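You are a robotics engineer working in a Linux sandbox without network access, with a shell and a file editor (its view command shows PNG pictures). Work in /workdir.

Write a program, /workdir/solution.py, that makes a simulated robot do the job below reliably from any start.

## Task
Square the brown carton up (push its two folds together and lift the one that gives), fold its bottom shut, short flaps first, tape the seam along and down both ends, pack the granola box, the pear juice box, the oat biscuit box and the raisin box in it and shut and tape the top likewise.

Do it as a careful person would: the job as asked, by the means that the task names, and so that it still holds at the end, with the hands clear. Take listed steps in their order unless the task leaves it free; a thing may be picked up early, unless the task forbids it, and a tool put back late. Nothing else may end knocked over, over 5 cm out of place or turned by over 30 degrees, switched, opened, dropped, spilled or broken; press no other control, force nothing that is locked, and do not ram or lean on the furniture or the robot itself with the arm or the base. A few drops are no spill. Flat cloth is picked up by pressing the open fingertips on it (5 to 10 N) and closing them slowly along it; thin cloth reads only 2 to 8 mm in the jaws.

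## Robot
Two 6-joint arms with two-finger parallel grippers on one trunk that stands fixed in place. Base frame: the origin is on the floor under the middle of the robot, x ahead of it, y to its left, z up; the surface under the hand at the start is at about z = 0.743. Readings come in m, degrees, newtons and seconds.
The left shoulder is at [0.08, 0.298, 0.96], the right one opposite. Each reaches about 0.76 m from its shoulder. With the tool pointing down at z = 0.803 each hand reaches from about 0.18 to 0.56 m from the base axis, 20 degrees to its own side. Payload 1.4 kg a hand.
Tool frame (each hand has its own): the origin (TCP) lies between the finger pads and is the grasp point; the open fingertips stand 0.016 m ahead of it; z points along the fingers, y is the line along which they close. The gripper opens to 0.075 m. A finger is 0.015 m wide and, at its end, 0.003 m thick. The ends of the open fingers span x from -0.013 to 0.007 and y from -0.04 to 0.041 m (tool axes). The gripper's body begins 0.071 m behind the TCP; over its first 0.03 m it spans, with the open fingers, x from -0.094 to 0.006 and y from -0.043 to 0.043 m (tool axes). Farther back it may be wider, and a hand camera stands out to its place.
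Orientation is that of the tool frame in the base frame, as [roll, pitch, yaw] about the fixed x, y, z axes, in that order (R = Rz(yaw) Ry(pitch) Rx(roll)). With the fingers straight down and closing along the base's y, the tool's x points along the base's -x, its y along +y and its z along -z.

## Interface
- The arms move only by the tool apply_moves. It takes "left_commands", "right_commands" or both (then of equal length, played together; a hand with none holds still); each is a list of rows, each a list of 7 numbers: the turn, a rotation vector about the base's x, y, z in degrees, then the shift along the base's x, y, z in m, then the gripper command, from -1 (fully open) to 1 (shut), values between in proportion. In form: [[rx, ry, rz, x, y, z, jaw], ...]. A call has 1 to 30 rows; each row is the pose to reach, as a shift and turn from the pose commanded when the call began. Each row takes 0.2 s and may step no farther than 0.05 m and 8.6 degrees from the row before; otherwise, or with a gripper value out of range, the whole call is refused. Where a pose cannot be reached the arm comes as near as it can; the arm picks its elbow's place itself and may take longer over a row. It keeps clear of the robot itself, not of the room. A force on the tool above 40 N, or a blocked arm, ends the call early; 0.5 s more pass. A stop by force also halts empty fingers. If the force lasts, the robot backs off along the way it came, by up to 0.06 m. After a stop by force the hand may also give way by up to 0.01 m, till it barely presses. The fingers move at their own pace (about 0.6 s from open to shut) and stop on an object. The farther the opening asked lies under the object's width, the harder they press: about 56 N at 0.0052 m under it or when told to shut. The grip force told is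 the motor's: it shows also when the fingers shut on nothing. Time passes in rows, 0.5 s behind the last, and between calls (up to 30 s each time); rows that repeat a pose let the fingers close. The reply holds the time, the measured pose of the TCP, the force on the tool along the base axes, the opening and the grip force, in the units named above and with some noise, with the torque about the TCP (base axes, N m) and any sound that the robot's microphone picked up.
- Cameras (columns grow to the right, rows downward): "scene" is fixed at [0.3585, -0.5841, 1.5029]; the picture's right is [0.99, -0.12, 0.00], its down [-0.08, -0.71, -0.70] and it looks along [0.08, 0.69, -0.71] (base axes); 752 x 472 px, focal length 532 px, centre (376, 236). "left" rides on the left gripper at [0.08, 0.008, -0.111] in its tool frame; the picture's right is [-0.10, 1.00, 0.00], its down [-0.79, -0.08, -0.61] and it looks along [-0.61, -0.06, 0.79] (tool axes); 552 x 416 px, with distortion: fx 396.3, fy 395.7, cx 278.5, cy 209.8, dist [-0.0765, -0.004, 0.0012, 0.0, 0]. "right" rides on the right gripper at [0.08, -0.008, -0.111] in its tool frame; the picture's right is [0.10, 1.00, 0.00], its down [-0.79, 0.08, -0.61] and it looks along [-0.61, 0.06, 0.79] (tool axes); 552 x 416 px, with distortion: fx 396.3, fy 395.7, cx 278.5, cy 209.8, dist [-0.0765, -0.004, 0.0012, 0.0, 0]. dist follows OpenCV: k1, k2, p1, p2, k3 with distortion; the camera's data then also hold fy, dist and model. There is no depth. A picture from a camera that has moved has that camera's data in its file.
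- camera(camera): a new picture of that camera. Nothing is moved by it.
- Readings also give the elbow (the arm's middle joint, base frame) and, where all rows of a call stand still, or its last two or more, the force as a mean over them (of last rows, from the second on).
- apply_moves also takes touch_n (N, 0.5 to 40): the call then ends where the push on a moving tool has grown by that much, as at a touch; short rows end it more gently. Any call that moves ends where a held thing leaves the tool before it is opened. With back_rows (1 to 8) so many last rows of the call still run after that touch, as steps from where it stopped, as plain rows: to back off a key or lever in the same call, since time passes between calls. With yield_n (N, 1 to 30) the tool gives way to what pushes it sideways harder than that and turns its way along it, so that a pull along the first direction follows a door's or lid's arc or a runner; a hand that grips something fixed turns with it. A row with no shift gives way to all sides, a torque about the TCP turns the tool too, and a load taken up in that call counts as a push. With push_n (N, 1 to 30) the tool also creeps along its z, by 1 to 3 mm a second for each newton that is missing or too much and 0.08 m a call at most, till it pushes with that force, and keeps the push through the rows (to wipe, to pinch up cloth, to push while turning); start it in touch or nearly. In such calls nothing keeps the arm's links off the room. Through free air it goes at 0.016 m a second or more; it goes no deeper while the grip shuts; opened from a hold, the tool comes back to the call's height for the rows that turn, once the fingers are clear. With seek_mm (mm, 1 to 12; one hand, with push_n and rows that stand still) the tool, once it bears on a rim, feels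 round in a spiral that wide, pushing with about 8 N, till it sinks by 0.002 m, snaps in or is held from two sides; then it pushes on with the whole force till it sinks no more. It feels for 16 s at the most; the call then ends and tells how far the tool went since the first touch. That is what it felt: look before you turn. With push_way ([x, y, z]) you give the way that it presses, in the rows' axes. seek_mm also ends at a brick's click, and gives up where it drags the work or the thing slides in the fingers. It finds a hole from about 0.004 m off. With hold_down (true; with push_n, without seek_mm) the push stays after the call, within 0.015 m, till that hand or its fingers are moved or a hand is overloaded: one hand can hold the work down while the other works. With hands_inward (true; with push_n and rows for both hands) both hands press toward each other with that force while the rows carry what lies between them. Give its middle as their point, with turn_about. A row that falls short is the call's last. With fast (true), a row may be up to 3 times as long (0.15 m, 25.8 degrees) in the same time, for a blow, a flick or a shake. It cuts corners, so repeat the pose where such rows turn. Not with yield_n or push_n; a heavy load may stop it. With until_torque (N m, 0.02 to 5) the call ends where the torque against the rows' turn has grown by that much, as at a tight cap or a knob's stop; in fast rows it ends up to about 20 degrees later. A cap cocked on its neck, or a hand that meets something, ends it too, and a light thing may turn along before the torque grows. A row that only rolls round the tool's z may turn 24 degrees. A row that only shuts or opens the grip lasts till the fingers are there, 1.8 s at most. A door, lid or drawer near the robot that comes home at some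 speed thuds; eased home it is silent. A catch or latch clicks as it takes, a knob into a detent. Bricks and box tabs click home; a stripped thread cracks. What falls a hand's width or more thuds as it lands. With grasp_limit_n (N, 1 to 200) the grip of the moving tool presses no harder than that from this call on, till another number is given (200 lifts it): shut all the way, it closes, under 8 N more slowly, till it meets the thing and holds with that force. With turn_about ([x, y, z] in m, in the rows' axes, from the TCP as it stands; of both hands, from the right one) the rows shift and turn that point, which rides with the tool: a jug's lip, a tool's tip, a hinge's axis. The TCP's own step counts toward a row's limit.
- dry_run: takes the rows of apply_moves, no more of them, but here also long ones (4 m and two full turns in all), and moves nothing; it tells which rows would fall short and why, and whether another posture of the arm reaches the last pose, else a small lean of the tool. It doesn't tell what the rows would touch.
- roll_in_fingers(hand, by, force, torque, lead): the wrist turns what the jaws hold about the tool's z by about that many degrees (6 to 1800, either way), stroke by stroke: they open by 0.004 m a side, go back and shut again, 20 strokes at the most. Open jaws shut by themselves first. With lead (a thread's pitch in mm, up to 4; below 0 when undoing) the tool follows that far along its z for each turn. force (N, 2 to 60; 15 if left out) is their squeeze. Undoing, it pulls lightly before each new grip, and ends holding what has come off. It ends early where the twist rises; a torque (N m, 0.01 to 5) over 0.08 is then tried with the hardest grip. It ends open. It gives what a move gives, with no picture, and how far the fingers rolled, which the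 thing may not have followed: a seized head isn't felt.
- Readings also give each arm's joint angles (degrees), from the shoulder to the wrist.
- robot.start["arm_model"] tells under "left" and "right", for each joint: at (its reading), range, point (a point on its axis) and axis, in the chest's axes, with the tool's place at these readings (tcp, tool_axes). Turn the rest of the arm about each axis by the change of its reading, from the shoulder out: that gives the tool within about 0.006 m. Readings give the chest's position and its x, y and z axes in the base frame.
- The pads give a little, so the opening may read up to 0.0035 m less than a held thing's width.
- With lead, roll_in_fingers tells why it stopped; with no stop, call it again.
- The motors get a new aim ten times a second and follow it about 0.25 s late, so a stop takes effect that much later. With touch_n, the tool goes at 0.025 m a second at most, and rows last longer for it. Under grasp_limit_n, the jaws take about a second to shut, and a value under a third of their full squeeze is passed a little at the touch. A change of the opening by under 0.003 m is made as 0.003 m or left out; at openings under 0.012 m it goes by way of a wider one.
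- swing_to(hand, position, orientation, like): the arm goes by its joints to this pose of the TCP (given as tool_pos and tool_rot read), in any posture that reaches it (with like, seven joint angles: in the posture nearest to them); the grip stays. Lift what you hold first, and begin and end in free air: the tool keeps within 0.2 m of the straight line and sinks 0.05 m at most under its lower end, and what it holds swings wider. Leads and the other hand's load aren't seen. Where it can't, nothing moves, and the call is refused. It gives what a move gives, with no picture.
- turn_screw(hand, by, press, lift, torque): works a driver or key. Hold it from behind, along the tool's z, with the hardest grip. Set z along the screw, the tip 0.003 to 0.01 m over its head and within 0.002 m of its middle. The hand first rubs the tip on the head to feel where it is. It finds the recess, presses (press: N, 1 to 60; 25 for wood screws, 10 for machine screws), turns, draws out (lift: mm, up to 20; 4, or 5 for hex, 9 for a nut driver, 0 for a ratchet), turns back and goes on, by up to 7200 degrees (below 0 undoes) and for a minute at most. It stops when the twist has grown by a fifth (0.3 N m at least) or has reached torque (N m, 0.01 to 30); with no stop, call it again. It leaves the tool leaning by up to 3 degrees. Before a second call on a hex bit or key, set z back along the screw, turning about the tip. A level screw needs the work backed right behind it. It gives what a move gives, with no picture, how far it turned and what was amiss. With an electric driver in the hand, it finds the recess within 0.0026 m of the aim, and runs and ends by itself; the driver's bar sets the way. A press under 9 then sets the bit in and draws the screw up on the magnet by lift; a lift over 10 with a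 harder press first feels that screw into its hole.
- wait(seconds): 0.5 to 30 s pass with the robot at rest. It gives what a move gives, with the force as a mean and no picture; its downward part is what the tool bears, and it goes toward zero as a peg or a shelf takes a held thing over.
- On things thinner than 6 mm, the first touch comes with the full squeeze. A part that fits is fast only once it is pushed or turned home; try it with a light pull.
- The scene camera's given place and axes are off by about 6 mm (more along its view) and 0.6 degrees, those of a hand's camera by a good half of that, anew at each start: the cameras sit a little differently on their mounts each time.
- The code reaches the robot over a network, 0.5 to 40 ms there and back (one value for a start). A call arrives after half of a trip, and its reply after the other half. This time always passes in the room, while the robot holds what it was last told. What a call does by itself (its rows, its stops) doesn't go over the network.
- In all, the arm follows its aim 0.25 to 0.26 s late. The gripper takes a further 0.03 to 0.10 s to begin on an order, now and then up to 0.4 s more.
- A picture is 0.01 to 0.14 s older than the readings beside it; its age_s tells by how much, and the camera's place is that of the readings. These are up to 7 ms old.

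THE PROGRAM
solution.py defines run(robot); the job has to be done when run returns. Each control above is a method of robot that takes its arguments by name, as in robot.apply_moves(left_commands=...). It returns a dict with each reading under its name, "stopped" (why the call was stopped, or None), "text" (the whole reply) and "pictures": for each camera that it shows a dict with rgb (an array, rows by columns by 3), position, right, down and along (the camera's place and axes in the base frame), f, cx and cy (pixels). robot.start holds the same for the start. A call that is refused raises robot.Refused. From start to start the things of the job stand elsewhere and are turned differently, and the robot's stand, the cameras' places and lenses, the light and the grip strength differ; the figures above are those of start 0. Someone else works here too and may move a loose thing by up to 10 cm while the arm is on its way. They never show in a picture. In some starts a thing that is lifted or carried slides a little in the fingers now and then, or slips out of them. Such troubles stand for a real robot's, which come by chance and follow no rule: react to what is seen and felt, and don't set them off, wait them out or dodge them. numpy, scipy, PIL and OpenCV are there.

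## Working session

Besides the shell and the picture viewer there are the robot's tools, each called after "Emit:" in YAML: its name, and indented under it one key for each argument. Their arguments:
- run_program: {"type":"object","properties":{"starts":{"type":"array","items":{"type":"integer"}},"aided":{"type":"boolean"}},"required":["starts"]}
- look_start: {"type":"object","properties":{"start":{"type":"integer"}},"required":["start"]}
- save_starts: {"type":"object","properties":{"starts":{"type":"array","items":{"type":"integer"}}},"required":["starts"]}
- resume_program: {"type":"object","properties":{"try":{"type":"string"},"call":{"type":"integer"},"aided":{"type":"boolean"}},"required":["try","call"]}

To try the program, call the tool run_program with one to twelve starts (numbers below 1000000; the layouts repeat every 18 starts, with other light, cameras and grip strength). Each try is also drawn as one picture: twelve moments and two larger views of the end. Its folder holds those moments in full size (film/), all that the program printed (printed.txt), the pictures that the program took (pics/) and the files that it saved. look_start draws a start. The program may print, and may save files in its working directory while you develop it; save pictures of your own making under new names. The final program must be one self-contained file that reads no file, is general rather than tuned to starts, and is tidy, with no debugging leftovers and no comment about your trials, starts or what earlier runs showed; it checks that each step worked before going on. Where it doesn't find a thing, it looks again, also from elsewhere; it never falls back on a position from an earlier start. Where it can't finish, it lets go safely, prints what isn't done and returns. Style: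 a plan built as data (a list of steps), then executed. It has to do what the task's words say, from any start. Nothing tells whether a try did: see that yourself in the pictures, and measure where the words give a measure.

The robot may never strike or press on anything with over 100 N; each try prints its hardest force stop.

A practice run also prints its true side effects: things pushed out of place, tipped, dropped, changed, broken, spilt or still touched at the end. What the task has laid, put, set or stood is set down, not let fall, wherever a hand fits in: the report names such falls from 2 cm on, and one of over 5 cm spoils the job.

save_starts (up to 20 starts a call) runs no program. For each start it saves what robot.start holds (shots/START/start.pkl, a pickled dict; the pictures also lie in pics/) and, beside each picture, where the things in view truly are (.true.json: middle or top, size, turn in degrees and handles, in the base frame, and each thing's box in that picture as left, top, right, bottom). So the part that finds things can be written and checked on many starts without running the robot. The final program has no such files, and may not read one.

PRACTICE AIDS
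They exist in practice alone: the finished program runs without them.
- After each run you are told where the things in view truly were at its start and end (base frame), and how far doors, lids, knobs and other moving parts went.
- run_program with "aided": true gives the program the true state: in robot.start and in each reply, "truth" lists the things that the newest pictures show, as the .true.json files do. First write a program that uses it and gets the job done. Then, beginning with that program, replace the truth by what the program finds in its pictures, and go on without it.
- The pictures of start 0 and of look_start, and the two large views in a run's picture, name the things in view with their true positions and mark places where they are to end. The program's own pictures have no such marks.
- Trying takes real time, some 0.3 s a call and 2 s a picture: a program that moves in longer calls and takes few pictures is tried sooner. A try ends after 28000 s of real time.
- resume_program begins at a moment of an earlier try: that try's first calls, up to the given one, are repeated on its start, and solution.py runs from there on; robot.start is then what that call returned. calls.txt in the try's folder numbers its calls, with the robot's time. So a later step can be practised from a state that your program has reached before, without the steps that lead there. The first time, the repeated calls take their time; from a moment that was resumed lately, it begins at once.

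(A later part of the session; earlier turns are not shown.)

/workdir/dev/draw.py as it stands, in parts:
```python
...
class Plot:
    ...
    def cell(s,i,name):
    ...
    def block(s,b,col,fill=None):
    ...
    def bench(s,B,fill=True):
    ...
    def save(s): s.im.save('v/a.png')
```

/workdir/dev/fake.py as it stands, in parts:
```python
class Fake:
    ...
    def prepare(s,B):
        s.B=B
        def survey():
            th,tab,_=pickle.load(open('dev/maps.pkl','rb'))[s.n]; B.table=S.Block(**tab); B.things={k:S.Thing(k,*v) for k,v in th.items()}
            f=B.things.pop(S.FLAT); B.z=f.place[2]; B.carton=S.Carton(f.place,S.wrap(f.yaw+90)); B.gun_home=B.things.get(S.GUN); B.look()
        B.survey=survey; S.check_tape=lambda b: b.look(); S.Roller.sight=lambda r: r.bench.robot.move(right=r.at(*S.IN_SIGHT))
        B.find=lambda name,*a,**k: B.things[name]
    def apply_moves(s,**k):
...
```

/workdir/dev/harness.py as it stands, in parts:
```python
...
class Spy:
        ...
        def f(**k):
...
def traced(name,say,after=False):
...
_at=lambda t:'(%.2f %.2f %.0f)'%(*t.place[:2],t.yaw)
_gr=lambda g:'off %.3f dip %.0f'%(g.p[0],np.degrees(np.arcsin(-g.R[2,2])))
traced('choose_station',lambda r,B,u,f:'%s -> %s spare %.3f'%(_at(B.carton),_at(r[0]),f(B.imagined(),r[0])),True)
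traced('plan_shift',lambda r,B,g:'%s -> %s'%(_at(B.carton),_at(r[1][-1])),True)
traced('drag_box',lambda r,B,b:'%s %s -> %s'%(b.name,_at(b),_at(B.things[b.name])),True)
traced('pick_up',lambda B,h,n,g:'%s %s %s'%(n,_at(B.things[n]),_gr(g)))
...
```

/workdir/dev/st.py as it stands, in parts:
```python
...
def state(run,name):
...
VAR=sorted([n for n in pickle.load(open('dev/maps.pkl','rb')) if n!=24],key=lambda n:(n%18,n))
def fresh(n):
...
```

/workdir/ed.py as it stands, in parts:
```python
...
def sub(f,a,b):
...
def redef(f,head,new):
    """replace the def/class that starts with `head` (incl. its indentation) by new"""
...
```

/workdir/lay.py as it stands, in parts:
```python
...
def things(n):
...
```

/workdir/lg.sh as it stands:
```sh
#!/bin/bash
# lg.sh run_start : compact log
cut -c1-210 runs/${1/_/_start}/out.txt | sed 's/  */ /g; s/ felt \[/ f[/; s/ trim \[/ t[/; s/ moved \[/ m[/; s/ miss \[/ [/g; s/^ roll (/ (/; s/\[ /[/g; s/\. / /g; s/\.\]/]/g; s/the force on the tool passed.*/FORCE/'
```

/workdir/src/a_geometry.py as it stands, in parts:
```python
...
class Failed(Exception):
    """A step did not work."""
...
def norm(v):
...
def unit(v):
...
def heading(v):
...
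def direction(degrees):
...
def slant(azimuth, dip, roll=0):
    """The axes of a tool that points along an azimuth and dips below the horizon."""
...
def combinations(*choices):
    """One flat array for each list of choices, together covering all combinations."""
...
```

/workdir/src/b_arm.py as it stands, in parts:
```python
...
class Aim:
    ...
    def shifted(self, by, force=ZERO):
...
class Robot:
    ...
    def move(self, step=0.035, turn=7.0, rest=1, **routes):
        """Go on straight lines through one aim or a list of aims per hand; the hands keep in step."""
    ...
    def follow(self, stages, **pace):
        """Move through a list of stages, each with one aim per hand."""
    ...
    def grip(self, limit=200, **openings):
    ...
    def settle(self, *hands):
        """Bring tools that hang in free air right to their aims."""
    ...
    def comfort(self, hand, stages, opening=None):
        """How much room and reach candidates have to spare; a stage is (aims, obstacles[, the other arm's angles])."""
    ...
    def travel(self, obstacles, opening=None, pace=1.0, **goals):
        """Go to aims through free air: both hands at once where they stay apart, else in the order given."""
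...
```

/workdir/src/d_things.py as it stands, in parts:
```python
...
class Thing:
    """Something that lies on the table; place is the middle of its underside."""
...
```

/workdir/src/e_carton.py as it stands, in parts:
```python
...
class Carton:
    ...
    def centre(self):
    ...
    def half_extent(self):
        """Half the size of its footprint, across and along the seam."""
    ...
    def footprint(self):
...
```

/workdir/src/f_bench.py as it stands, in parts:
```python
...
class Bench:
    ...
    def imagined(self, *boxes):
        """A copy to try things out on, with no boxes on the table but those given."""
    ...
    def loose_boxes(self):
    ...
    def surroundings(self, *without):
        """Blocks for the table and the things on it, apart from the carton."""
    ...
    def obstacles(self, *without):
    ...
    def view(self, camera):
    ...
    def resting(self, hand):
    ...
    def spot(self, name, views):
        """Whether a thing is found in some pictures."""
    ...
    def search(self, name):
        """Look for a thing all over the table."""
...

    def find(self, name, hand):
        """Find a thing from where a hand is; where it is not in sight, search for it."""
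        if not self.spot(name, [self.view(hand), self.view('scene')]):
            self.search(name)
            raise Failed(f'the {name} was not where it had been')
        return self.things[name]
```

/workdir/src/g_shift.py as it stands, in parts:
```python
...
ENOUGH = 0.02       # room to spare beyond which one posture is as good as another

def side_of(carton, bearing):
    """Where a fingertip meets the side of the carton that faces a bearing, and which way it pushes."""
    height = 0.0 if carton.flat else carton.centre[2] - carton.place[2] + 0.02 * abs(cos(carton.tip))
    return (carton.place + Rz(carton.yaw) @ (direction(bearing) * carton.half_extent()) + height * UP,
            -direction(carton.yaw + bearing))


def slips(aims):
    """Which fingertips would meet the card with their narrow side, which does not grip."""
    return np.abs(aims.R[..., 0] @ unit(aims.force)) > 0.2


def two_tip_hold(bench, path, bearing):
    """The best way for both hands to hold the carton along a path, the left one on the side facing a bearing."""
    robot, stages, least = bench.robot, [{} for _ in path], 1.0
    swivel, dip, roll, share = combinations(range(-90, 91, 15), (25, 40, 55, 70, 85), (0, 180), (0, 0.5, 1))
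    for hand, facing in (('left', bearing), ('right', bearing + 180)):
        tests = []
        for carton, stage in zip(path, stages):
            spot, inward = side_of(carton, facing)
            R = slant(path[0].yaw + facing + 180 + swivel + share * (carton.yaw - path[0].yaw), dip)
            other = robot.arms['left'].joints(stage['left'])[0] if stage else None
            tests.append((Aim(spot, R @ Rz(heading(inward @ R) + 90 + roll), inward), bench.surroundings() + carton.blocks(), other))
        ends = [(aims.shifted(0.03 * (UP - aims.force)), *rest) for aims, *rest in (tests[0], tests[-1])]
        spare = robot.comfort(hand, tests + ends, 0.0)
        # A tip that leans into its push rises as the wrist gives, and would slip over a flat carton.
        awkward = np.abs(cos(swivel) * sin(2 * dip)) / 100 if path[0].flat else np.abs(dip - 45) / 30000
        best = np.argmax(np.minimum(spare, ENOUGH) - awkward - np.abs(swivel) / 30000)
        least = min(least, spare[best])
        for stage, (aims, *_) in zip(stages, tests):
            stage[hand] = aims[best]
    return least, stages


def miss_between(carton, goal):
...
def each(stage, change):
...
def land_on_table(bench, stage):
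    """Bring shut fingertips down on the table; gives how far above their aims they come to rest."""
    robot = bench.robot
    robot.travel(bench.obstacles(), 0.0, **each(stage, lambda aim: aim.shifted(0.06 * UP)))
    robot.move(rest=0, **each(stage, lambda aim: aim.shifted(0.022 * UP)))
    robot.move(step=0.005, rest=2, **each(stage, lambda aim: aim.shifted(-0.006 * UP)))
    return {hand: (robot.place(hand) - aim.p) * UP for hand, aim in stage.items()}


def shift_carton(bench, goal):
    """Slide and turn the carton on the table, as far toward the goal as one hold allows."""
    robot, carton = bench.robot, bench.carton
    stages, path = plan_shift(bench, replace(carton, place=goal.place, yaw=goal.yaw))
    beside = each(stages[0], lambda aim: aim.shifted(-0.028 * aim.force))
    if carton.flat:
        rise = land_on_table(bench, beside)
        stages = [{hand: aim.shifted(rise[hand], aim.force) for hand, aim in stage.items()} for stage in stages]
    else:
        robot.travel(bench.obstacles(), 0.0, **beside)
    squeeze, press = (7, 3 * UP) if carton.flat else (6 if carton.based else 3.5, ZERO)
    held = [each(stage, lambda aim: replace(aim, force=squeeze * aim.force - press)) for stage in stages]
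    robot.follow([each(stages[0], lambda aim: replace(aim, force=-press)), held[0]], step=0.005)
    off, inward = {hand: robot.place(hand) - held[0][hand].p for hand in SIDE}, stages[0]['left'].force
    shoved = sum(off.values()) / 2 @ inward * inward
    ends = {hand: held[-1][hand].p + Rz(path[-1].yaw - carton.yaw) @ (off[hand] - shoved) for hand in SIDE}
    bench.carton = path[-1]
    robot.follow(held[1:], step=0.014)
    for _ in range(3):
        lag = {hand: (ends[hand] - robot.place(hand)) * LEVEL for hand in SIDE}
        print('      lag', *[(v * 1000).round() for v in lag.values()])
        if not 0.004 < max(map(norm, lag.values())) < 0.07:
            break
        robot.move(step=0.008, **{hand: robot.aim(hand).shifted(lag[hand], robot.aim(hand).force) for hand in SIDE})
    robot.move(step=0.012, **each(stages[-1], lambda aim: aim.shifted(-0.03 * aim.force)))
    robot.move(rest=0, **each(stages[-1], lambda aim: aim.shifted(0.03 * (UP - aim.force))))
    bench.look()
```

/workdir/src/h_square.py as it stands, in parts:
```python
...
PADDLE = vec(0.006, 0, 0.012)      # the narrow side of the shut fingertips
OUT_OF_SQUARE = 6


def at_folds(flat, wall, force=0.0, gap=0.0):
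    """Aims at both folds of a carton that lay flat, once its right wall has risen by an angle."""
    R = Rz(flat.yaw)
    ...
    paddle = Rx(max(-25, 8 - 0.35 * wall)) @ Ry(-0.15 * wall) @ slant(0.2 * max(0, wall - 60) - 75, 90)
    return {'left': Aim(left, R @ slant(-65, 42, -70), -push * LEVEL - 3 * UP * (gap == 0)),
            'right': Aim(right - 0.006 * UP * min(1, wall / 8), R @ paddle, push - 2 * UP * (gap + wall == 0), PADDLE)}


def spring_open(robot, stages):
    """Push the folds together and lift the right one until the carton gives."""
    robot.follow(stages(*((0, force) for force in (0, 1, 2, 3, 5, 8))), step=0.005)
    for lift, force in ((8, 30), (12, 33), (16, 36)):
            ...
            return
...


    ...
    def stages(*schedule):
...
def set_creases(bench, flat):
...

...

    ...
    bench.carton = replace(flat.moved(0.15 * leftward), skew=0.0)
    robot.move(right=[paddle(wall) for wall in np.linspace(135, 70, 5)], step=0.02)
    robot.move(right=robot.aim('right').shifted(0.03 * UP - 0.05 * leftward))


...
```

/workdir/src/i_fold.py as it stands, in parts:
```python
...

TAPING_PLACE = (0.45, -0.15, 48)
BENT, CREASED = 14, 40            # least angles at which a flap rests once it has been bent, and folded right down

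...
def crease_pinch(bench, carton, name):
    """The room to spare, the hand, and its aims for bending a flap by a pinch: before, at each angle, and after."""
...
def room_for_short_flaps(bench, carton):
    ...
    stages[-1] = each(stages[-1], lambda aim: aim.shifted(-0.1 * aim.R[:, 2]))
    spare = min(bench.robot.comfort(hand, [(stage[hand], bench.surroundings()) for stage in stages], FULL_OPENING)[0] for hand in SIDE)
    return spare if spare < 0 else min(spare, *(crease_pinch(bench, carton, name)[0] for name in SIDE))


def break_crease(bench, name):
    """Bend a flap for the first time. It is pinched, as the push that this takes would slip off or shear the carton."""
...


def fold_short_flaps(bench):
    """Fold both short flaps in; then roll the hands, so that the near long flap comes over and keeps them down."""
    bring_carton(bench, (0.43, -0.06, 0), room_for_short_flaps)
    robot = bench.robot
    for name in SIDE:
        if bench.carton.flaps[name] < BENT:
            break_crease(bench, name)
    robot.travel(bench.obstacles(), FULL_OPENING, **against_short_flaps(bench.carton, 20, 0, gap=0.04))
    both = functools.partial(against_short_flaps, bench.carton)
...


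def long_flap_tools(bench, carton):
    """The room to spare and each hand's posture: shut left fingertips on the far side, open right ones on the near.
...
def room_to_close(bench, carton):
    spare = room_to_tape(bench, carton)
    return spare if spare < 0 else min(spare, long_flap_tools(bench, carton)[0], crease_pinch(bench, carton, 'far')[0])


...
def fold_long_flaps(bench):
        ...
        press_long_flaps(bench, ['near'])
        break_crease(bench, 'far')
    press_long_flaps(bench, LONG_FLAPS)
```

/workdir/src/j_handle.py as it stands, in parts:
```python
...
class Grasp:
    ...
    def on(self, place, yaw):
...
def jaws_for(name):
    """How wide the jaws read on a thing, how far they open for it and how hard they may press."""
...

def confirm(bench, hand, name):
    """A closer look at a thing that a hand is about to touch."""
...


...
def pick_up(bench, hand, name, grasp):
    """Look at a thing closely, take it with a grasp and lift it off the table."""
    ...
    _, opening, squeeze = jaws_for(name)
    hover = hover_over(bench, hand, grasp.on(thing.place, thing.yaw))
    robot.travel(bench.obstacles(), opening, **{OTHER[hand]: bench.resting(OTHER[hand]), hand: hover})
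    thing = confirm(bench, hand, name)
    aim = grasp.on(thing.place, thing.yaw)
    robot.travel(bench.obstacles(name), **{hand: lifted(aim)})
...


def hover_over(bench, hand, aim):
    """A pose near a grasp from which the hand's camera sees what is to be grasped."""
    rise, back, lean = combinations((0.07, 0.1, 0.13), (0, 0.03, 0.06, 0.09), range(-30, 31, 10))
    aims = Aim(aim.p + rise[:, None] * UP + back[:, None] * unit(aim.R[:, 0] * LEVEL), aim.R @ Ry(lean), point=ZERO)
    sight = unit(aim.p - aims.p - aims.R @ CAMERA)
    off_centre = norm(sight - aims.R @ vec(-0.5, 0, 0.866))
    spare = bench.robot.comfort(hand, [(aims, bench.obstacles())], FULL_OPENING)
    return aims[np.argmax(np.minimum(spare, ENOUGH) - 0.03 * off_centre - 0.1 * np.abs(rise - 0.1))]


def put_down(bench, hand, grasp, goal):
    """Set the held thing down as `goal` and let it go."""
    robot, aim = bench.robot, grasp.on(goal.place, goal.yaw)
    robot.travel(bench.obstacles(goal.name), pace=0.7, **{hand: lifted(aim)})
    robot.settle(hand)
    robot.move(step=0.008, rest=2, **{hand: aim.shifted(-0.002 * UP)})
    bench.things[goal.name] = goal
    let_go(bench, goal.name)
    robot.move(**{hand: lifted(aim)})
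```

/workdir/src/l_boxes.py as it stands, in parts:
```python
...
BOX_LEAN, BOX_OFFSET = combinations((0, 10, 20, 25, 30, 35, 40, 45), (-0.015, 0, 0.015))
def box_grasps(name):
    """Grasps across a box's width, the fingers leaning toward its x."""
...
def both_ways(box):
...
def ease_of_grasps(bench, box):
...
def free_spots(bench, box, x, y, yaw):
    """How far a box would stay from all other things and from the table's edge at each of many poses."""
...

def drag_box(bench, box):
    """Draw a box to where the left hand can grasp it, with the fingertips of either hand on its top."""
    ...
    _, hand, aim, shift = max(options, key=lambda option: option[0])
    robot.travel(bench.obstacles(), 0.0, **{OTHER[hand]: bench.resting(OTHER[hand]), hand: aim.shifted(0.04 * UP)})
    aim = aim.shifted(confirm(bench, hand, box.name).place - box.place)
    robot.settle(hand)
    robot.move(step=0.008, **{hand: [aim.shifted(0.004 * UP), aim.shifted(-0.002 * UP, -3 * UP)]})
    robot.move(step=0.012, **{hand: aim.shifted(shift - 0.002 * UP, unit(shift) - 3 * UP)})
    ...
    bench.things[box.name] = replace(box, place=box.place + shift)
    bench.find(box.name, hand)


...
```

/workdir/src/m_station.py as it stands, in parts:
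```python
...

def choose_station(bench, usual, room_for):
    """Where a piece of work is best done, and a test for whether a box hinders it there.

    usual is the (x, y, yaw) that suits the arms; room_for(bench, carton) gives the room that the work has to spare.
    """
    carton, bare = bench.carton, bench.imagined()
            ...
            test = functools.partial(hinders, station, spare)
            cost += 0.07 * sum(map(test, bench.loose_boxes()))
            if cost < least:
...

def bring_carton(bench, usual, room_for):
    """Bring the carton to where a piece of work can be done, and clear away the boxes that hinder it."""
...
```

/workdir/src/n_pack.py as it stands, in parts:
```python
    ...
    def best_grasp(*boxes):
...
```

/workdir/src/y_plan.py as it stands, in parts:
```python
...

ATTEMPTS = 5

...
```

View /workdir/v/a.png

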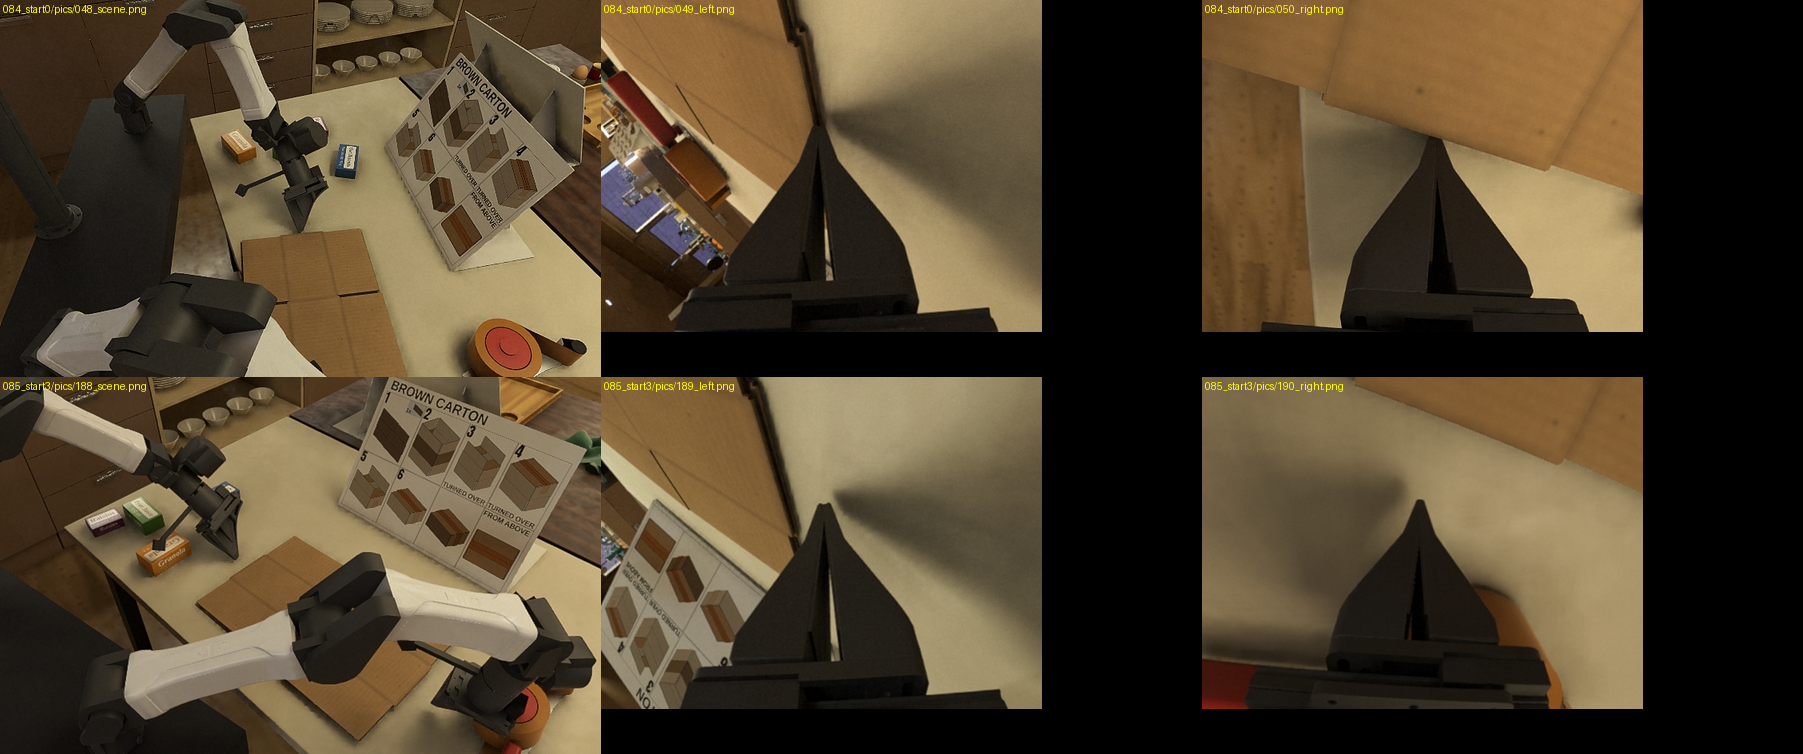

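```bash
cd /workdir && cat > /tmp/e2.py <<'EOF'
exec(open('/workdir/ed.py').read())
sub('g',"""    robot.move(rest=0, **each(stage, lambda aim: aim.shifted(0.022 * UP)))
    robot.move(step=0.005, rest=2,""","""    robot.move(step=0.012, rest=0, **each(stage, lambda aim: aim.shifted(0.035 * UP)))
    robot.move(step=0.004, rest=2,""")
sub('g',"aim.shifted(0.06 * UP)))","aim.shifted(0.07 * UP)))")
redef('g','def side_of','''
def side_of(carton, bearing):
    """Where a fingertip meets the side of the carton that faces a bearing, and which way it pushes."""
    height = 0.0 if carton.flat else carton.centre[2] - carton.place[2] + 0.02 * abs(cos(carton.tip))
    half = (carton if carton.flat else replace(carton, skew=0.0)).half_extent()
    return carton.place + Rz(carton.yaw) @ (direction(bearing) * half) + height * UP, -direction(carton.yaw + bearing)
''')
s=open('/workdir/src/g_shift.py').read(); a=s.index('def slips'); b=s.index('def two_tip_hold'); open('/workdir/src/g_shift.py','w').write(s[:a]+s[b:])
sub('g',"    robot.follow([each(stages[0], lambda aim: replace(aim, force=-press)), held[0]], step=0.005)\n",
        "    robot.follow([each(held[0], lambda aim: replace(aim, force=share * aim.force)) for share in np.linspace(0, 1, 8)], step=0.005)\n")
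sub('h',"OUT_OF_SQUARE = 6\n","OUT_OF_SQUARE = 24                 # as much skew as the short flaps take out when they are folded\n")
sub('h',"-push * LEVEL - 3 * UP * (gap == 0))","-push * LEVEL - min(3, force / 2) * UP)")
sub('h',"push - 2 * UP * (gap + wall == 0), PADDLE)","push - force / 4 * UP * (wall == 0), PADDLE)")
sub('h',"for force in (0, 1, 2, 3, 5, 8))), step=0.005)","for force in np.linspace(0, 8, 14))), step=0.004)")
sub('h',"np.linspace(135, 70, 5)], step=0.02)","np.linspace(135, 70, 5)], step=0.01)")
sub('i',"""    spare = min(bench.robot.comfort(hand, [(stage[hand], bench.surroundings()) for stage in stages], FULL_OPENING)[0] for hand in SIDE)
    return spare if spare < 0 else min(spare, *(crease_pinch(bench, carton, name)[0] for name in SIDE))
""","""    return min(bench.robot.comfort(hand, [(stage[hand], bench.surroundings()) for stage in stages], FULL_OPENING)[0] for hand in SIDE)
""")
sub('i',"""    bring_carton(bench, (0.43, -0.06, 0), room_for_short_flaps)
    robot = bench.robot
    for name in SIDE:
        if bench.carton.flaps[name] < BENT:
            break_crease(bench, name)
""","""    robot = bench.robot
    for name in SIDE:
        if bench.carton.flaps[name] < BENT:
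            break_crease(bench, name, FOLDING_PLACE)
    bring_carton(bench, FOLDING_PLACE, room_for_short_flaps)
""")
sub('i',"def break_crease(bench, name):","def break_crease(bench, name, usual):")
sub('i',"    robot = bench.robot\n    _, hand, (before","    robot = bench.robot\n    bring_carton(bench, usual, lambda scene, carton: crease_pinch(scene, carton, name)[0] + 0.005)\n    _, hand, (before")
sub('i',"break_crease(bench, 'far')","break_crease(bench, 'far', TAPING_PLACE)")
sub('i',"min(spare, long_flap_tools(bench, carton)[0], crease_pinch(bench, carton, 'far')[0])","min(spare, long_flap_tools(bench, carton)[0])")
sub('i',"TAPING_PLACE = (0.45, -0.15, 48)\n","FOLDING_PLACE, TAPING_PLACE = (0.43, -0.06, 0), (0.45, -0.15, 48)\n")
# close looks
s=open('/workdir/src/f_bench.py').read(); a=s.index('\n    def find('); open('/workdir/src/f_bench.py','w').write(s[:a])
s=open('/workdir/src/j_handle.py').read(); a=s.index('def hover_over'); b=s.index('def put_down'); open('/workdir/src/j_handle.py','w').write(s[:a]+s[b:])
redef('j','def confirm','''
def hover_over(bench, hand, aim):
    """A pose near a grasp from which the hand's camera looks down on what is to be grasped."""
    rise, back, lean = combinations((0.07, 0.1, 0.13, 0.17, 0.21), np.arange(12) * 0.03, range(-30, 51, 10))
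    aims = Aim(aim.p + rise[:, None] * UP + back[:, None] * unit(aim.R[:, 0] * LEVEL), aim.R @ Ry(lean), point=ZERO)
    sight = unit(aim.p - aims.p - aims.R @ CAMERA)
    poor = norm(sight - aims.R @ vec(-0.5, 0, 0.866)) + np.maximum(sight[:, 2] + 0.75, 0)
    spare = bench.robot.comfort(hand, [(aims, bench.obstacles())], FULL_OPENING)
    return aims[np.argmax(np.minimum(spare, ENOUGH) - 0.03 * poor - 0.05 * np.abs(rise - 0.1) - 0.02 * back)]


def look_at(bench, hand, name, aim=None):
    """Find a thing from close by; where it is not in sight, search for it."""
    place = bench.things[name].place
    aim = aim or Aim(place + 0.03 * UP, slant(heading(place - ARM_BASE[hand]), 60))
    poses = {OTHER[hand]: bench.resting(OTHER[hand]), hand: hover_over(bench, hand, aim)}
    bench.robot.travel(bench.obstacles(), jaws_for(name)[1], **poses)
    if not bench.spot(name, [bench.view(hand), bench.view('scene')]):
        bench.search(name)
        bench.robot.travel(bench.obstacles(), jaws_for(name)[1], **poses)
    return bench.things[name]


def confirm(bench, hand, name, aim=None):
    """Make sure that a thing which a hand is about to touch still lies where the plan has it."""
    thing, seen = bench.things[name], look_at(bench, hand, name, aim)
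    if norm(seen.place - thing.place) > 0.02 or abs(seen.yaw - thing.yaw) > 10:
        raise Failed(f'the {name} has been moved')
    return seen
''')
sub('j',"""    hover = hover_over(bench, hand, grasp.on(thing.place, thing.yaw))
    robot.travel(bench.obstacles(), opening, **{OTHER[hand]: bench.resting(OTHER[hand]), hand: hover})
    thing = confirm(bench, hand, name)
""","""    thing = confirm(bench, hand, name, grasp.on(thing.place, thing.yaw))
""")
sub('l',"""    robot.travel(bench.obstacles(), 0.0, **{OTHER[hand]: bench.resting(OTHER[hand]), hand: aim.shifted(0.04 * UP)})
    aim = aim.shifted(confirm(bench, hand, box.name).place - box.place)
""","""    aim = aim.shifted(confirm(bench, hand, box.name).place - box.place)
    robot.travel(bench.obstacles(), 0.0, **{hand: aim.shifted(0.04 * UP)})
""")
sub('l',"    bench.find(box.name, hand)\n","    look_at(bench, hand, box.name)\n")
sub('y',"ATTEMPTS = 5","ATTEMPTS = 8")
sub('/workdir/dev/fake.py',"B.find=lambda name,*a,**k: B.things[name]","B.spot=lambda *a: True; B.view=lambda *a: None")
EOF
python3 /tmp/e2.py; grep -n "\.find(\|confirm(" src/*.py; cat src/n_pack.py; ./lg.sh 082_4 | head -24; cat dev/st.py dev/draw.py | head -60
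```

```text
src/j_handle.py:74:def confirm(bench, hand, name, aim=None):
src/j_handle.py:96:    thing = confirm(bench, hand, name, grasp.on(thing.place, thing.yaw))
src/l_boxes.py:53:    aim = aim.shifted(confirm(bench, hand, box.name).place - box.place)


# ---------------------------------------------------------------- turning the carton over and packing it

def pivot_hold(bench, carton):
    """The room to spare and the hands' aims for tipping the carton on by 90 degrees.

    It hangs between two shut fingertips, off its middle so that its weight helps. Only nearly level fingers hold it.
    """
    shares = np.linspace(0, 1, 9)
    path = [replace(carton, place=carton.place + 0.008 * sin(180 * k) * UP, tip=carton.tip + 90 * k) for k in shares]
    x, z = (0.066, 0.0) if carton.tip < -90 else (0.01, 0.042)
    cone, dip, roll = combinations(range(-20, 36, 5), (0, 8), range(-90, 31, 30))
    stages, least = [{} for _ in path], min(map(bench.free_round, (path[0], path[-1])))
    for hand, side in SIDE.items():
        aims = [Aim(c.at(x, side * (LENGTH + CARD) / 2, z),
                    slant(c.yaw - side * (90 - cone), dip, -side * (roll + min(60, 120 * k))), -side * c.R[:, 1])
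                for c, k in zip(path, shares)]
        tests = aims[::2] + [aim.shifted(-0.03 * aim.force) for aim in (aims[0], aims[-1])]
        spare = bench.robot.comfort(hand, [(aim, bench.surroundings()) for aim in tests], 0.0) - sum(map(slips, aims))
        best = np.argmax(np.minimum(spare, ENOUGH) - (np.abs(cone) + dip) / 30000)
        least = min(least, spare[best])
        for stage, aim in zip(stages, aims):
            stage[hand] = aim[best]
    return least, stages


def turn_over(bench):
    """Turn the carton from its open end onto its taped bottom."""
    robot = bench.robot
    if not bench.carton.based:
        bench.carton = Carton(bench.carton.place, bench.carton.yaw, tip=-180.0, skew=0.0, based=True)
    while bench.carton.tip < 0:
        bring_carton(bench, (0.44, -0.04, 0), lambda *case: pivot_hold(*case)[0])
        start, stages = bench.carton, pivot_hold(bench, bench.carton)[1]
        robot.travel(bench.obstacles(), 0.0, **each(stages[0], lambda aim: aim.shifted(-0.03 * aim.force)))
        robot.settle(*SIDE)
        held = [each(stage, lambda aim: replace(aim, force=9 * aim.force)) for stage in stages]
        robot.follow([stages[0], held[0]], step=0.005, rest=2)
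        robot.follow(held[1:-1], step=0.015, turn=6, rest=0)
        bench.carton = replace(start, tip=start.tip + 90)
        robot.follow(held[-1:], step=0.005, rest=2)
        peek(bench, 'scene')
        robot.follow([stages[-1], each(stages[-1], lambda aim: aim.shifted(-0.03 * aim.force))], step=0.012)
        bench.look(guesses=[bench.carton, start])
        if bench.carton.tip == start.tip:
            raise Failed('the carton has not turned')


SLOTS = [(1, -1), (-1, -1), (1, 1), (-1, 1)]          # the corners of the carton's floor, in the order of filling
SWINGS = (0, -12, -24)                                # how the hand may lean across the carton as it comes in


def in_slot(name, slot):
    """A box in a corner of the carton, in the carton's axes."""
    row, end = slot
    return Thing(name, vec(0.005 + 0.037 * row, end * (SIZE[name][0] / 2 + 0.011), 1.5 * CARD - HEIGHT / 2), 90 * end)


def on_table(carton, packed):
    return Thing(packed.name, carton.at(*packed.place), carton.yaw + packed.yaw)


def way_in(carton, box, grasp, swing):
    """Aims that lower a box down the middle of the carton and then bring it into its corner, tilted a little."""
    x, y, _ = box.place
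    tilt, aims = 1 if x < 0 else -18, []
    for across, back, rise, lean in ((0, 0.012, HEIGHT + FLAP + 0.02, swing), (0, 0.01, 0.13, swing / 2 - 4),
                                     (0, 0.006, 0.06, -9), (x, 0.003, 0.05, tilt), (x, 0, 0.026 * abs(sin(tilt)), tilt)):
        R = carton.R @ Ry(lean) @ Rz(box.yaw)
        place = carton.at(across, y - np.sign(y) * back, box.place[2] + rise)
        aims.append(Aim(place + turned(R, grasp.p), R @ grasp.R, point=ZERO))
    return aims


def ease_of_packing(bench, carton, box):
    """The room to spare on the way in, for each swing and each grasp."""
    inside = carton.blocks(solid=False) + [replace(on_table(carton, other).blocks()[0], touchable=True)
                                           for other in bench.packed.values()]
    return np.array([bench.robot.comfort('left', [(aim, inside) for aim in way_in(carton, box, box_grasps(box.name), swing)], 0.06)
                     for swing in SWINGS])


def room_to_pack(bench, carton):
    bench, spare = bench.imagined(), []
    for slot in SLOTS[len(bench.packed):]:
        box = in_slot(BOXES[0], slot)
        spare.append(ease_of_packing(bench, carton, box).max())
        bench.packed = {**bench.packed, slot: box}
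        if spare[-1] < 0:
            break
    return 2 * min(spare)


def pack_a_box(bench):
    """Pack whichever box is the easiest to take."""
    robot = bench.robot
    bring_carton(bench, (0.41, -0.03, -40), room_to_pack)
    carton, slot = bench.carton, SLOTS[len(bench.packed)]
    inside = {box.name: ease_of_packing(bench, carton, in_slot(box.name, slot)) for box in bench.loose_boxes()}

    def best_grasp(*boxes):
        ways = [way for box in boxes for way in both_ways(box)]
        spare = np.array([np.minimum(ease_of_grasps(bench, way), inside[way.name]) for way in ways])
        awkward = (np.abs(SWINGS)[:, None] + np.abs(BOX_LEAN - 30) - 400 * BOX_OFFSET) / 30000
        way, swing, grasp = np.unravel_index(np.argmax(spare - awkward), spare.shape)
        return (ways[way], box_grasps(ways[way].name)[grasp], SWINGS[swing]) if spare.max() > 0.003 else None

    if not best_grasp(*bench.loose_boxes()):
        move_box(bench, bench.loose_boxes()[0].name, best_grasp)
    box, grasp, swing = best_grasp(*bench.loose_boxes())
    bench.things[box.name] = box
    pick_up(bench, 'left', box.name, grasp)
    goal = in_slot(box.name, slot)
    way = way_in(carton, goal, grasp, swing)
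    robot.travel(bench.surroundings(box.name) + carton.blocks(solid=False), pace=0.8, left=way[0])
    robot.settle('left')
    peek(bench, 'scene', 'left')
    robot.move(step=0.015, turn=4, left=way[1:-1])
    robot.settle('left')
    peek(bench, 'scene', 'left')
    robot.move(step=0.008, rest=2, left=way[-1])
    peek(bench, 'scene', 'left'); print('     ', box.name, grasp.p, to_rotvec(grasp.R), swing, (robot.place('left') - way[-1].p) @ carton.R * 1000)
    if norm(robot.place('left') - way[-1].p) > 0.018 or not sits_in_jaws(bench, 'left', box.name):
        raise Failed(f'the {box.name} does not reach the floor of the carton')
    bench.packed[box.name] = goal
    del bench.things[box.name]
    let_go(bench, box.name, SIZE[box.name][1] + 0.009)
    robot.move(step=0.02, left=way[-2::-1])
    peek(bench, 'left'); packed_report(bench)
    bench.look()
== mark survey 16.2 cpu 5
gran 2,-8,0 | pear 4,-8,0 | oat 5,-9,1 | rais 5,-10,-4 | z 2 {'left': array([1.1, 1.7, 2.2]), 'right': array([0.3, 0.1, 1.3])}
 peek#14 t=16 | err [-0 -9 -2] -1 wall 2.0 
 > choose_station (0.52 -0.37 10) -> (0.45 -0.20 0) spare 0.016
 > pick_up granola box (0.44 -0.02 293) off 0.000 dip 80
 locate granola box 19 0.77 32
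 spot granola box gran 3,-7,-0 | pear 4,-8,0 | oat 5,-9,1 | rais 5,-10,-4 | z 2
 > put_down (0.47 0.22 -10)
 > pick_up pear juice box (0.53 0.09 49) off 0.000 dip 65
 locate pear juice box 7 0.86 27
 spot pear juice box gran 1,-3,-1 | pear 3,-6,0 | oat 5,-9,1 | rais 5,-10,-4 | z 2
 > put_down (0.62 0.20 -10)
square the carton up: there is no place for the oat biscuit box
 see#21 t=78 [0.52 -0.377] yaw 10 skew -88 n0 f0 l0 r0 sup 0.81/110 | err [-0 -11 -0] -1 wall 2.0 
 > choose_station (0.52 -0.38 10) -> (0.45 -0.20 0) spare 0.016
square the carton up: there is no place for the oat biscuit box
 see#24 t=87 [0.521 -0.377] yaw 10 skew -88 n0 f0 l0 r0 sup 0.81/111 | err [0 -12 -0] -1 wall 2.0 
 > choose_station (0.52 -0.38 10) -> (0.45 -0.20 0) spare 0.016
square the carton up: there is no place for the oat biscuit box
 see#27 t=96 [0.52 -0.377] yaw 10 skew -88 n0 f0 l0 r0 sup 0.81/110 | err [-0 -11 -0] -1 wall 2.0 
 > choose_station (0.52 -0.38 10) -> (0.45 -0.20 0) spare 0.016
square the carton up: there is no place for the oat biscuit box
 see#30 t=105 [0.521 -0.377] yaw 10 skew -88 n0 f0 l0 r0 sup 0.81/111 | err [0 -12 -0] -1 wall 2.0 
 > choose_station (0.52 -0.38 10) -> (0.45 -0.20 0) spare 0.016
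import pickle,glob,solution as S
from solution import *
exec(open('dev/fake.py').read())
def state(run,name):
    d=glob.glob('runs/%s*'%run)[0]; n=int(d.split('start')[1]); L=[x for x in pickle.load(open(d+'/log.pkl','rb')) if x[0]==name][-1]
    f=Fake(n,L); B=Bench(f); St,T=pickle.loads(L[2]); old=thaw(St)
    for h in SIDE: vars(B.robot.arms[h]).update(vars(old.robot.arms[h]))
    del old.robot; vars(B).update(vars(old)); f.prepare(B); return B,T
exec(open('dev/draw.py').read())
VAR=sorted([n for n in pickle.load(open('dev/maps.pkl','rb')) if n!=24],key=lambda n:(n%18,n))
def fresh(n):
    f=Fake(n); B=Bench(Spy(f)); B.robot.api.bot=B.robot; f.prepare(B); B.survey(); return B
from PIL import Image,ImageDraw
import numpy as np
class Plot:
    def __init__(s,n,cols=7,k=190):
        s.k=k; s.w=int(1.6*k); s.h=int(1.05*k); s.cols=cols; s.im=Image.new('RGB',(s.w*cols,s.h*-(-n//cols)),'white'); s.d=ImageDraw.Draw(s.im)
    def cell(s,i,name):
        s.o=np.array([i%s.cols*s.w,i//s.cols*s.h]); s.d.rectangle([*s.o,*(s.o+(s.w,s.h))],outline='black'); s.d.text(tuple(s.o+3),str(name),fill='black')
        for y in(.3,-.3): s.circ((.06,y),.06,'black'); s.circ((.06,y),.5,'#ccc')
    def P(s,p): return tuple(s.o+np.array([(.75-p[1])*s.k,(1.05-p[0])*s.k]))
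    def circ(s,c,r,col):
        a=np.linspace(-1.7,1.7,30) if r>.2 else np.linspace(0,6.3,20); s.d.line([s.P((c[0]+r*np.cos(t),c[1]+r*np.sin(t))) for t in a],fill=col)
    def block(s,b,col,fill=None):
        import cv2
        c=np.array([b.centre+b.R@(b.size*np.array(v)/2) for v in [(x,y,z) for x in(-1,1) for y in(-1,1) for z in(-1,1)]]); h=cv2.convexHull(np.float32(c[:,:2]))[:,0]
        s.d.polygon([s.P(p) for p in h],outline=col,fill=fill)
    def bench(s,B,fill=True):
        if fill: s.block(B.table,'gray')
        for n,t in B.things.items():
            col={'g':'orange','p':'green','o':'blue','r':'purple','t':'red','l':'#bbb'}[n[0]]
            for b in t.blocks(): s.block(b,col,col if fill else None)
    def save(s): s.im.save('v/a.png')
```

```bash
cd /workdir && python3 - <<'EOF'
exec(open('ed.py').read())
sub('n','def pivot_hold','''def slips(aims):
    """Which fingertips would meet the card with their narrow side, which does not grip."""
    return np.abs(aims.R[..., 0] @ unit(aims.force)) > 0.2


def pivot_hold''')
EOF
NOFAKE=1 python3 mk.py p 0; cat dev/all.py; python3 - <<'EOF'
exec(open('dev/st.py').read())
P=Plot(len(VAR)+2,6,190)
for i,n in enumerate(VAR):
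    B=fresh(n); P.cell(i,n); P.bench(B); P.block(B.carton.footprint(),'brown')
for j,m in enumerate(('survey','end')):
    B,T=state('082_start4',m); P.cell(len(VAR)+j,'082_4 '+m); P.bench(B); P.block(B.carton.footprint(),'brown')
P.save()
EOF
```

```text
# python3 dev/all.py [variants] : whole plan on the Fake
import sys,os,io,contextlib,re,multiprocessing as mp
os.environ['V']='100000'; os.environ['OMP_NUM_THREADS']=os.environ['OPENBLAS_NUM_THREADS']='1'
exec(open('dev/st.py').read())
def one(n):
    f=io.StringIO()
    with contextlib.redirect_stdout(f): S.run(Fake(n))
    o=f.getvalue(); open('/tmp/fake%d.txt'%n,'w').write(o); L=o.split('\n')
    bad=[l[:110] for l in L if l and not l.startswith((' ','==','{'))]
    return '%3d %s shifts %d picks %d drags %d | %s'%(n,L[-3][8:],o.count('> plan_shift'),o.count('> pick_up'),o.count('> drag'),' ; '.join(dict.fromkeys(bad)))
with mp.Pool(2) as p:
    for r in p.imap(one,list(map(int,sys.argv[1:])) or VAR): print(r,flush=True)
```

View /workdir/v/a.png

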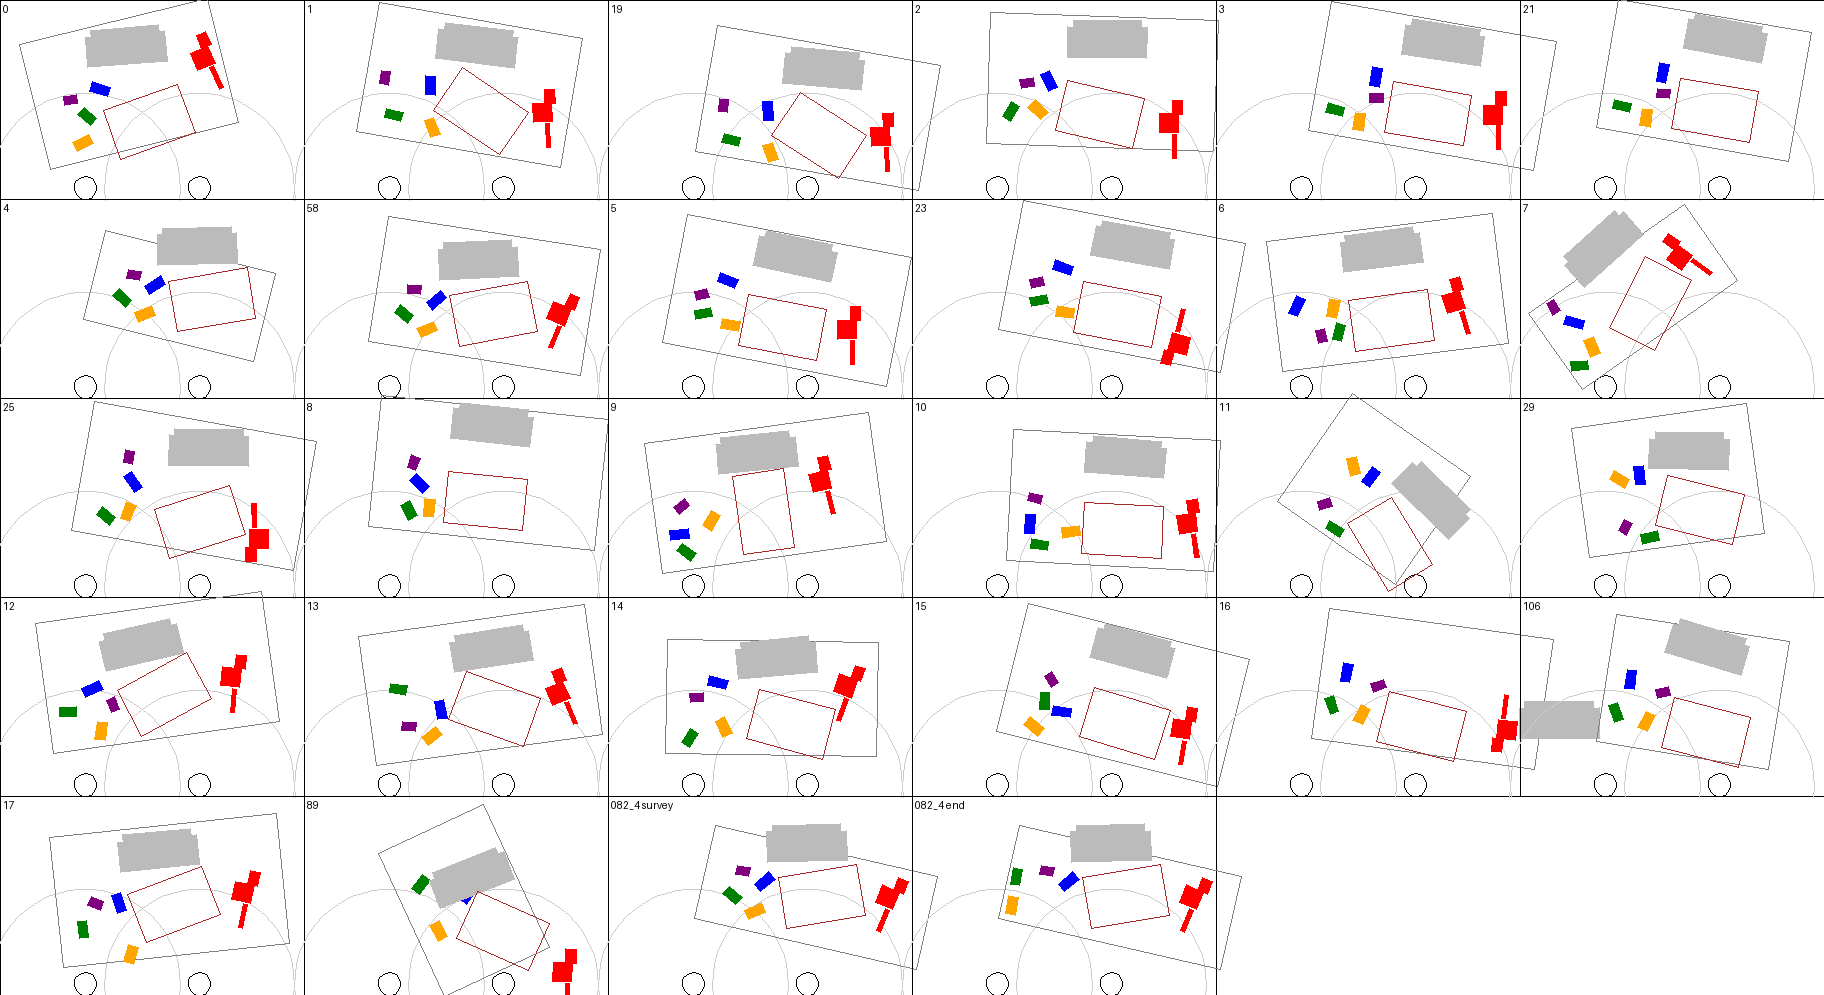

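```bash
cd /workdir && cat > /tmp/e3.py <<'EOF'
exec(open('/workdir/ed.py').read())
s=open('/workdir/src/l_boxes.py').read(); a=s.index('def drag_box')
open('/workdir/src/l_boxes.py','w').write(s[:a]+'''def drags_for(bench, box):
    """Ways to slide a box with fingertips on its top, as (goal, hand, aim); first those that leave it easiest to grasp."""
    dip, roll, swivel = combinations((30, 40, 50, 60), (-70, -35, 0, 35, 70), (-20, 0, 20))
    obstacles, options = bench.obstacles(box.name), []
    for length, azimuth in zip(*combinations((0.04, 0.08, 0.12, 0.16, 0.2, 0.25), range(0, 360, 20))):
        shift = length * direction(azimuth)
        x, y, _ = (box.place + np.linspace(0, 1, 8)[:, None] * shift).T
        gaps = free_spots(bench, box, x, y, box.yaw)
        if gaps.min() < min(0.01, gaps[0] - 0.002) or gaps[-1] < 0.01:
            continue
        goal = replace(box, place=box.place + shift)
        merit = min(max(ease_of_grasps(bench, way).max() for way in both_ways(goal)), ENOUGH) - length / 100
        for hand in SIDE:
            outward = unit((box.place - ARM_BASE[hand]) * LEVEL)
            aims = Aim(box.at(SIZE[box.name] * (UP - 0.2 * outward @ Rz(box.yaw))), slant(heading(outward) + swivel, dip, roll))
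            spare = bench.robot.comfort(hand, [(aims.shifted(by), obstacles) for by in (0.04 * UP, ZERO, shift / 2, shift)], 0.0)
            best = np.argmax(np.minimum(spare, ENOUGH) + (dip - np.abs(roll) / 5 - np.abs(swivel)) / 10000)
            if spare[best] > 0.004:
                options.append((merit + min(spare[best], ENOUGH) + dip[best] / 10000, goal, hand, aims[best]))
    return [option[1:] for option in sorted(options, key=lambda option: -option[0])]


def drag_box(bench, goal, hand, aim):
    robot, box = bench.robot, bench.things[goal.name]
    shift = goal.place - box.place
    start = aim.shifted(confirm(bench, hand, box.name).place - box.place)
    robot.travel(bench.obstacles(), 0.0, **{hand: start.shifted(0.04 * UP)})
    robot.settle(hand)
    robot.move(step=0.005, **{hand: [start.shifted(0.004 * UP), start.shifted(-0.002 * UP, -3 * UP)]})
    robot.move(step=0.012, **{hand: aim.shifted(shift - 0.002 * UP, unit(shift) - 3 * UP)})
    robot.move(**{hand: aim.shifted(shift + 0.04 * UP)})
    bench.things[box.name] = goal
    look_at(bench, hand, box.name)


def carry_for(bench, box, suits):
    """How the left hand can carry a box to a place that suits, as (the box, grasp, goal); None where it cannot."""
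    ease = [ease_of_grasps(bench, way) for way in both_ways(box)]
    x, y, aside = combinations(np.arange(0.2, 0.72, 0.025), np.arange(-0.15, 0.7, 0.02), range(-60, 91, 30))
    reach = vec(x, y, 0) - ARM_BASE['left'] * LEVEL
    gaps = free_spots(bench, box, x, y, heading(reach) + aside)
    merit = (3 * np.minimum(gaps, 0.04) + np.minimum(y, 0.27) - np.maximum(np.abs(norm(reach) - 0.42), 0.08)
             - np.abs(aside) / 2000 - 0.1 * norm(vec(x, y, bench.z) - box.place))
    for i in [i for i in np.argsort(-merit) if gaps[i] > 0.02][:400 if np.max(ease) > 0.004 else 0]:
        goal = Thing(box.name, vec(x[i], y[i], bench.z), heading(reach[i]) + aside[i])
        spare = np.minimum(ease, ease_of_grasps(bench, goal) - 0.005)
        if spare.max() > 0.004 and suits(goal):
            way, best = np.unravel_index(np.argmax(np.minimum(spare, ENOUGH) - np.abs(BOX_OFFSET) / 5 - BOX_LEAN / 30000), spare.shape)
            return both_ways(box)[way], box_grasps(box.name)[best], goal
    return None


def move_box(bench, name, suits):
    """Bring a box to where suits(box) holds, if possible within easy reach of the left hand; tells whether it is there."""
    for _ in range(4):
        box = bench.things[name]
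        if carry := carry_for(bench, box, suits):
            bench.things[name], grasp, goal = carry
            pick_up(bench, 'left', name, grasp)
            put_down(bench, 'left', grasp, goal)
            return True
        drags = drags_for(bench, box)
        within_grasp = max(ease_of_grasps(bench, way).max() for way in both_ways(box)) > 0.004
        drag = next(itertools.chain((drag for drag in drags[:6] if suits(drag[0]) or carry_for(bench, drag[0], suits)),
                                    (drag for drag in drags[6:] if suits(drag[0])), () if within_grasp else drags), None)
        if drag is None:
            return False
        drag_box(bench, *drag)
        if suits(bench.things[name]):
            return True
    return False
''')
sub('m',"def choose_station(bench, usual, room_for):","def choose_station(bench, usual, room_for, stuck):")
sub('m',"the room that the work has to spare.\n","the room that the work has to spare;\n    stuck names the boxes for which there is no other place.\n")
sub('m',"cost += 0.07 * sum(map(test, bench.loose_boxes()))","cost += sum(math.inf if box.name in stuck else 0.07 for box in filter(test, bench.loose_boxes()))")
redef('m','def bring_carton','''
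def clear_station(bench, usual, room_for, stuck=()):
    """Choose where to do a piece of work, and clear away the boxes that hinder it there."""
    station, hinders = choose_station(bench, usual, room_for, stuck)
    for box in filter(hinders, bench.loose_boxes()):
        if not move_box(bench, box.name, lambda moved: not hinders(moved)):
            return clear_station(bench, usual, room_for, (*stuck, box.name))
    return station


def bring_carton(bench, usual, room_for):
    """Bring the carton to where a piece of work can be done."""
    station = clear_station(bench, usual, room_for)
    for _ in range(5):
        if miss_between(bench.carton, station) < 0.03 and room_for(bench, bench.carton) > 0:
            return
        shift_carton(bench, station)
    raise Failed('the carton does not get to where there is room')
''')
sub('n',"""    if not best_grasp(*bench.loose_boxes()):
        move_box(bench, bench.loose_boxes()[0].name, best_grasp)
""","""    if not (best_grasp(*bench.loose_boxes()) or any(move_box(bench, name, best_grasp) for name in inside)):
        raise Failed('no box can be grasped')
""")
sub('/workdir/dev/harness.py',"lambda r,B,u,f:'%s -> %s spare %.3f'%(_at(B.carton),_at(r[0]),f(B.imagined(),r[0]))","lambda r,B,u,f,s:'%s -> %s spare %.3f %s'%(_at(B.carton),_at(r[0]),f(B.imagined(),r[0]),s or '')")
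sub('/workdir/dev/harness.py',"traced('drag_box',lambda r,B,b:'%s %s -> %s'%(b.name,_at(b),_at(B.things[b.name])),True)","traced('drag_box',lambda B,b,h,a:'%s %s -> %s %s z %s nx %.2f'%(b.name,_at(B.things[b.name]),_at(b),h,a.R[:,2].round(2),a.R[2,0]))")
EOF
python3 /tmp/e3.py; UNTIL=stand V=3000 python3 mk.py p 082_start4 survey; python3 pv.py 082_5 4 0.7 1-14
```

```text
runs/082_start4 ['18']
  > choose_station (0.52 -0.37 10) -> (0.45 -0.20 0) spare 0.016 
  > pick_up granola box (0.44 -0.02 293) off 0.000 dip 80
  > put_down (0.47 0.23 -10)
  > pick_up pear juice box (0.53 0.09 49) off 0.000 dip 70
  > put_down (0.60 0.21 -9)
  > choose_station (0.52 -0.37 10) -> (0.39 -0.32 0) spare 0.006 ('oat biscuit box',)
  > plan_shift (0.52 -0.37 10) -> (0.39 -0.32 0)
      lag [ 0. -0.  0.] [ 0. -0.  0.]
== mark square 121.7 cpu 21
  > choose_station (0.39 -0.17 0) -> (0.45 -0.07 0) spare 0.026 
  > drag_box oat biscuit box (0.60 -0.08 131) -> (0.56 -0.01 131) left z [ 0.5  -0.71 -0.5 ] nx -0.30
  > pick_up oat biscuit box (0.56 -0.01 311) off 0.000 dip 45
  > put_down (0.45 0.13 -24)
  > plan_shift (0.39 -0.17 0) -> (0.45 -0.07 0)
      lag [ 0.  0. -0.] [-0. -0. -0.]
  > pinch_flap right at [ 87.  60. 113.] z [-0.19  0.5  -0.84] x [-0.11 -0.87 -0.49]
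== mark stand 196.8 cpu 23
== mark end 196.8 cpu 23
```

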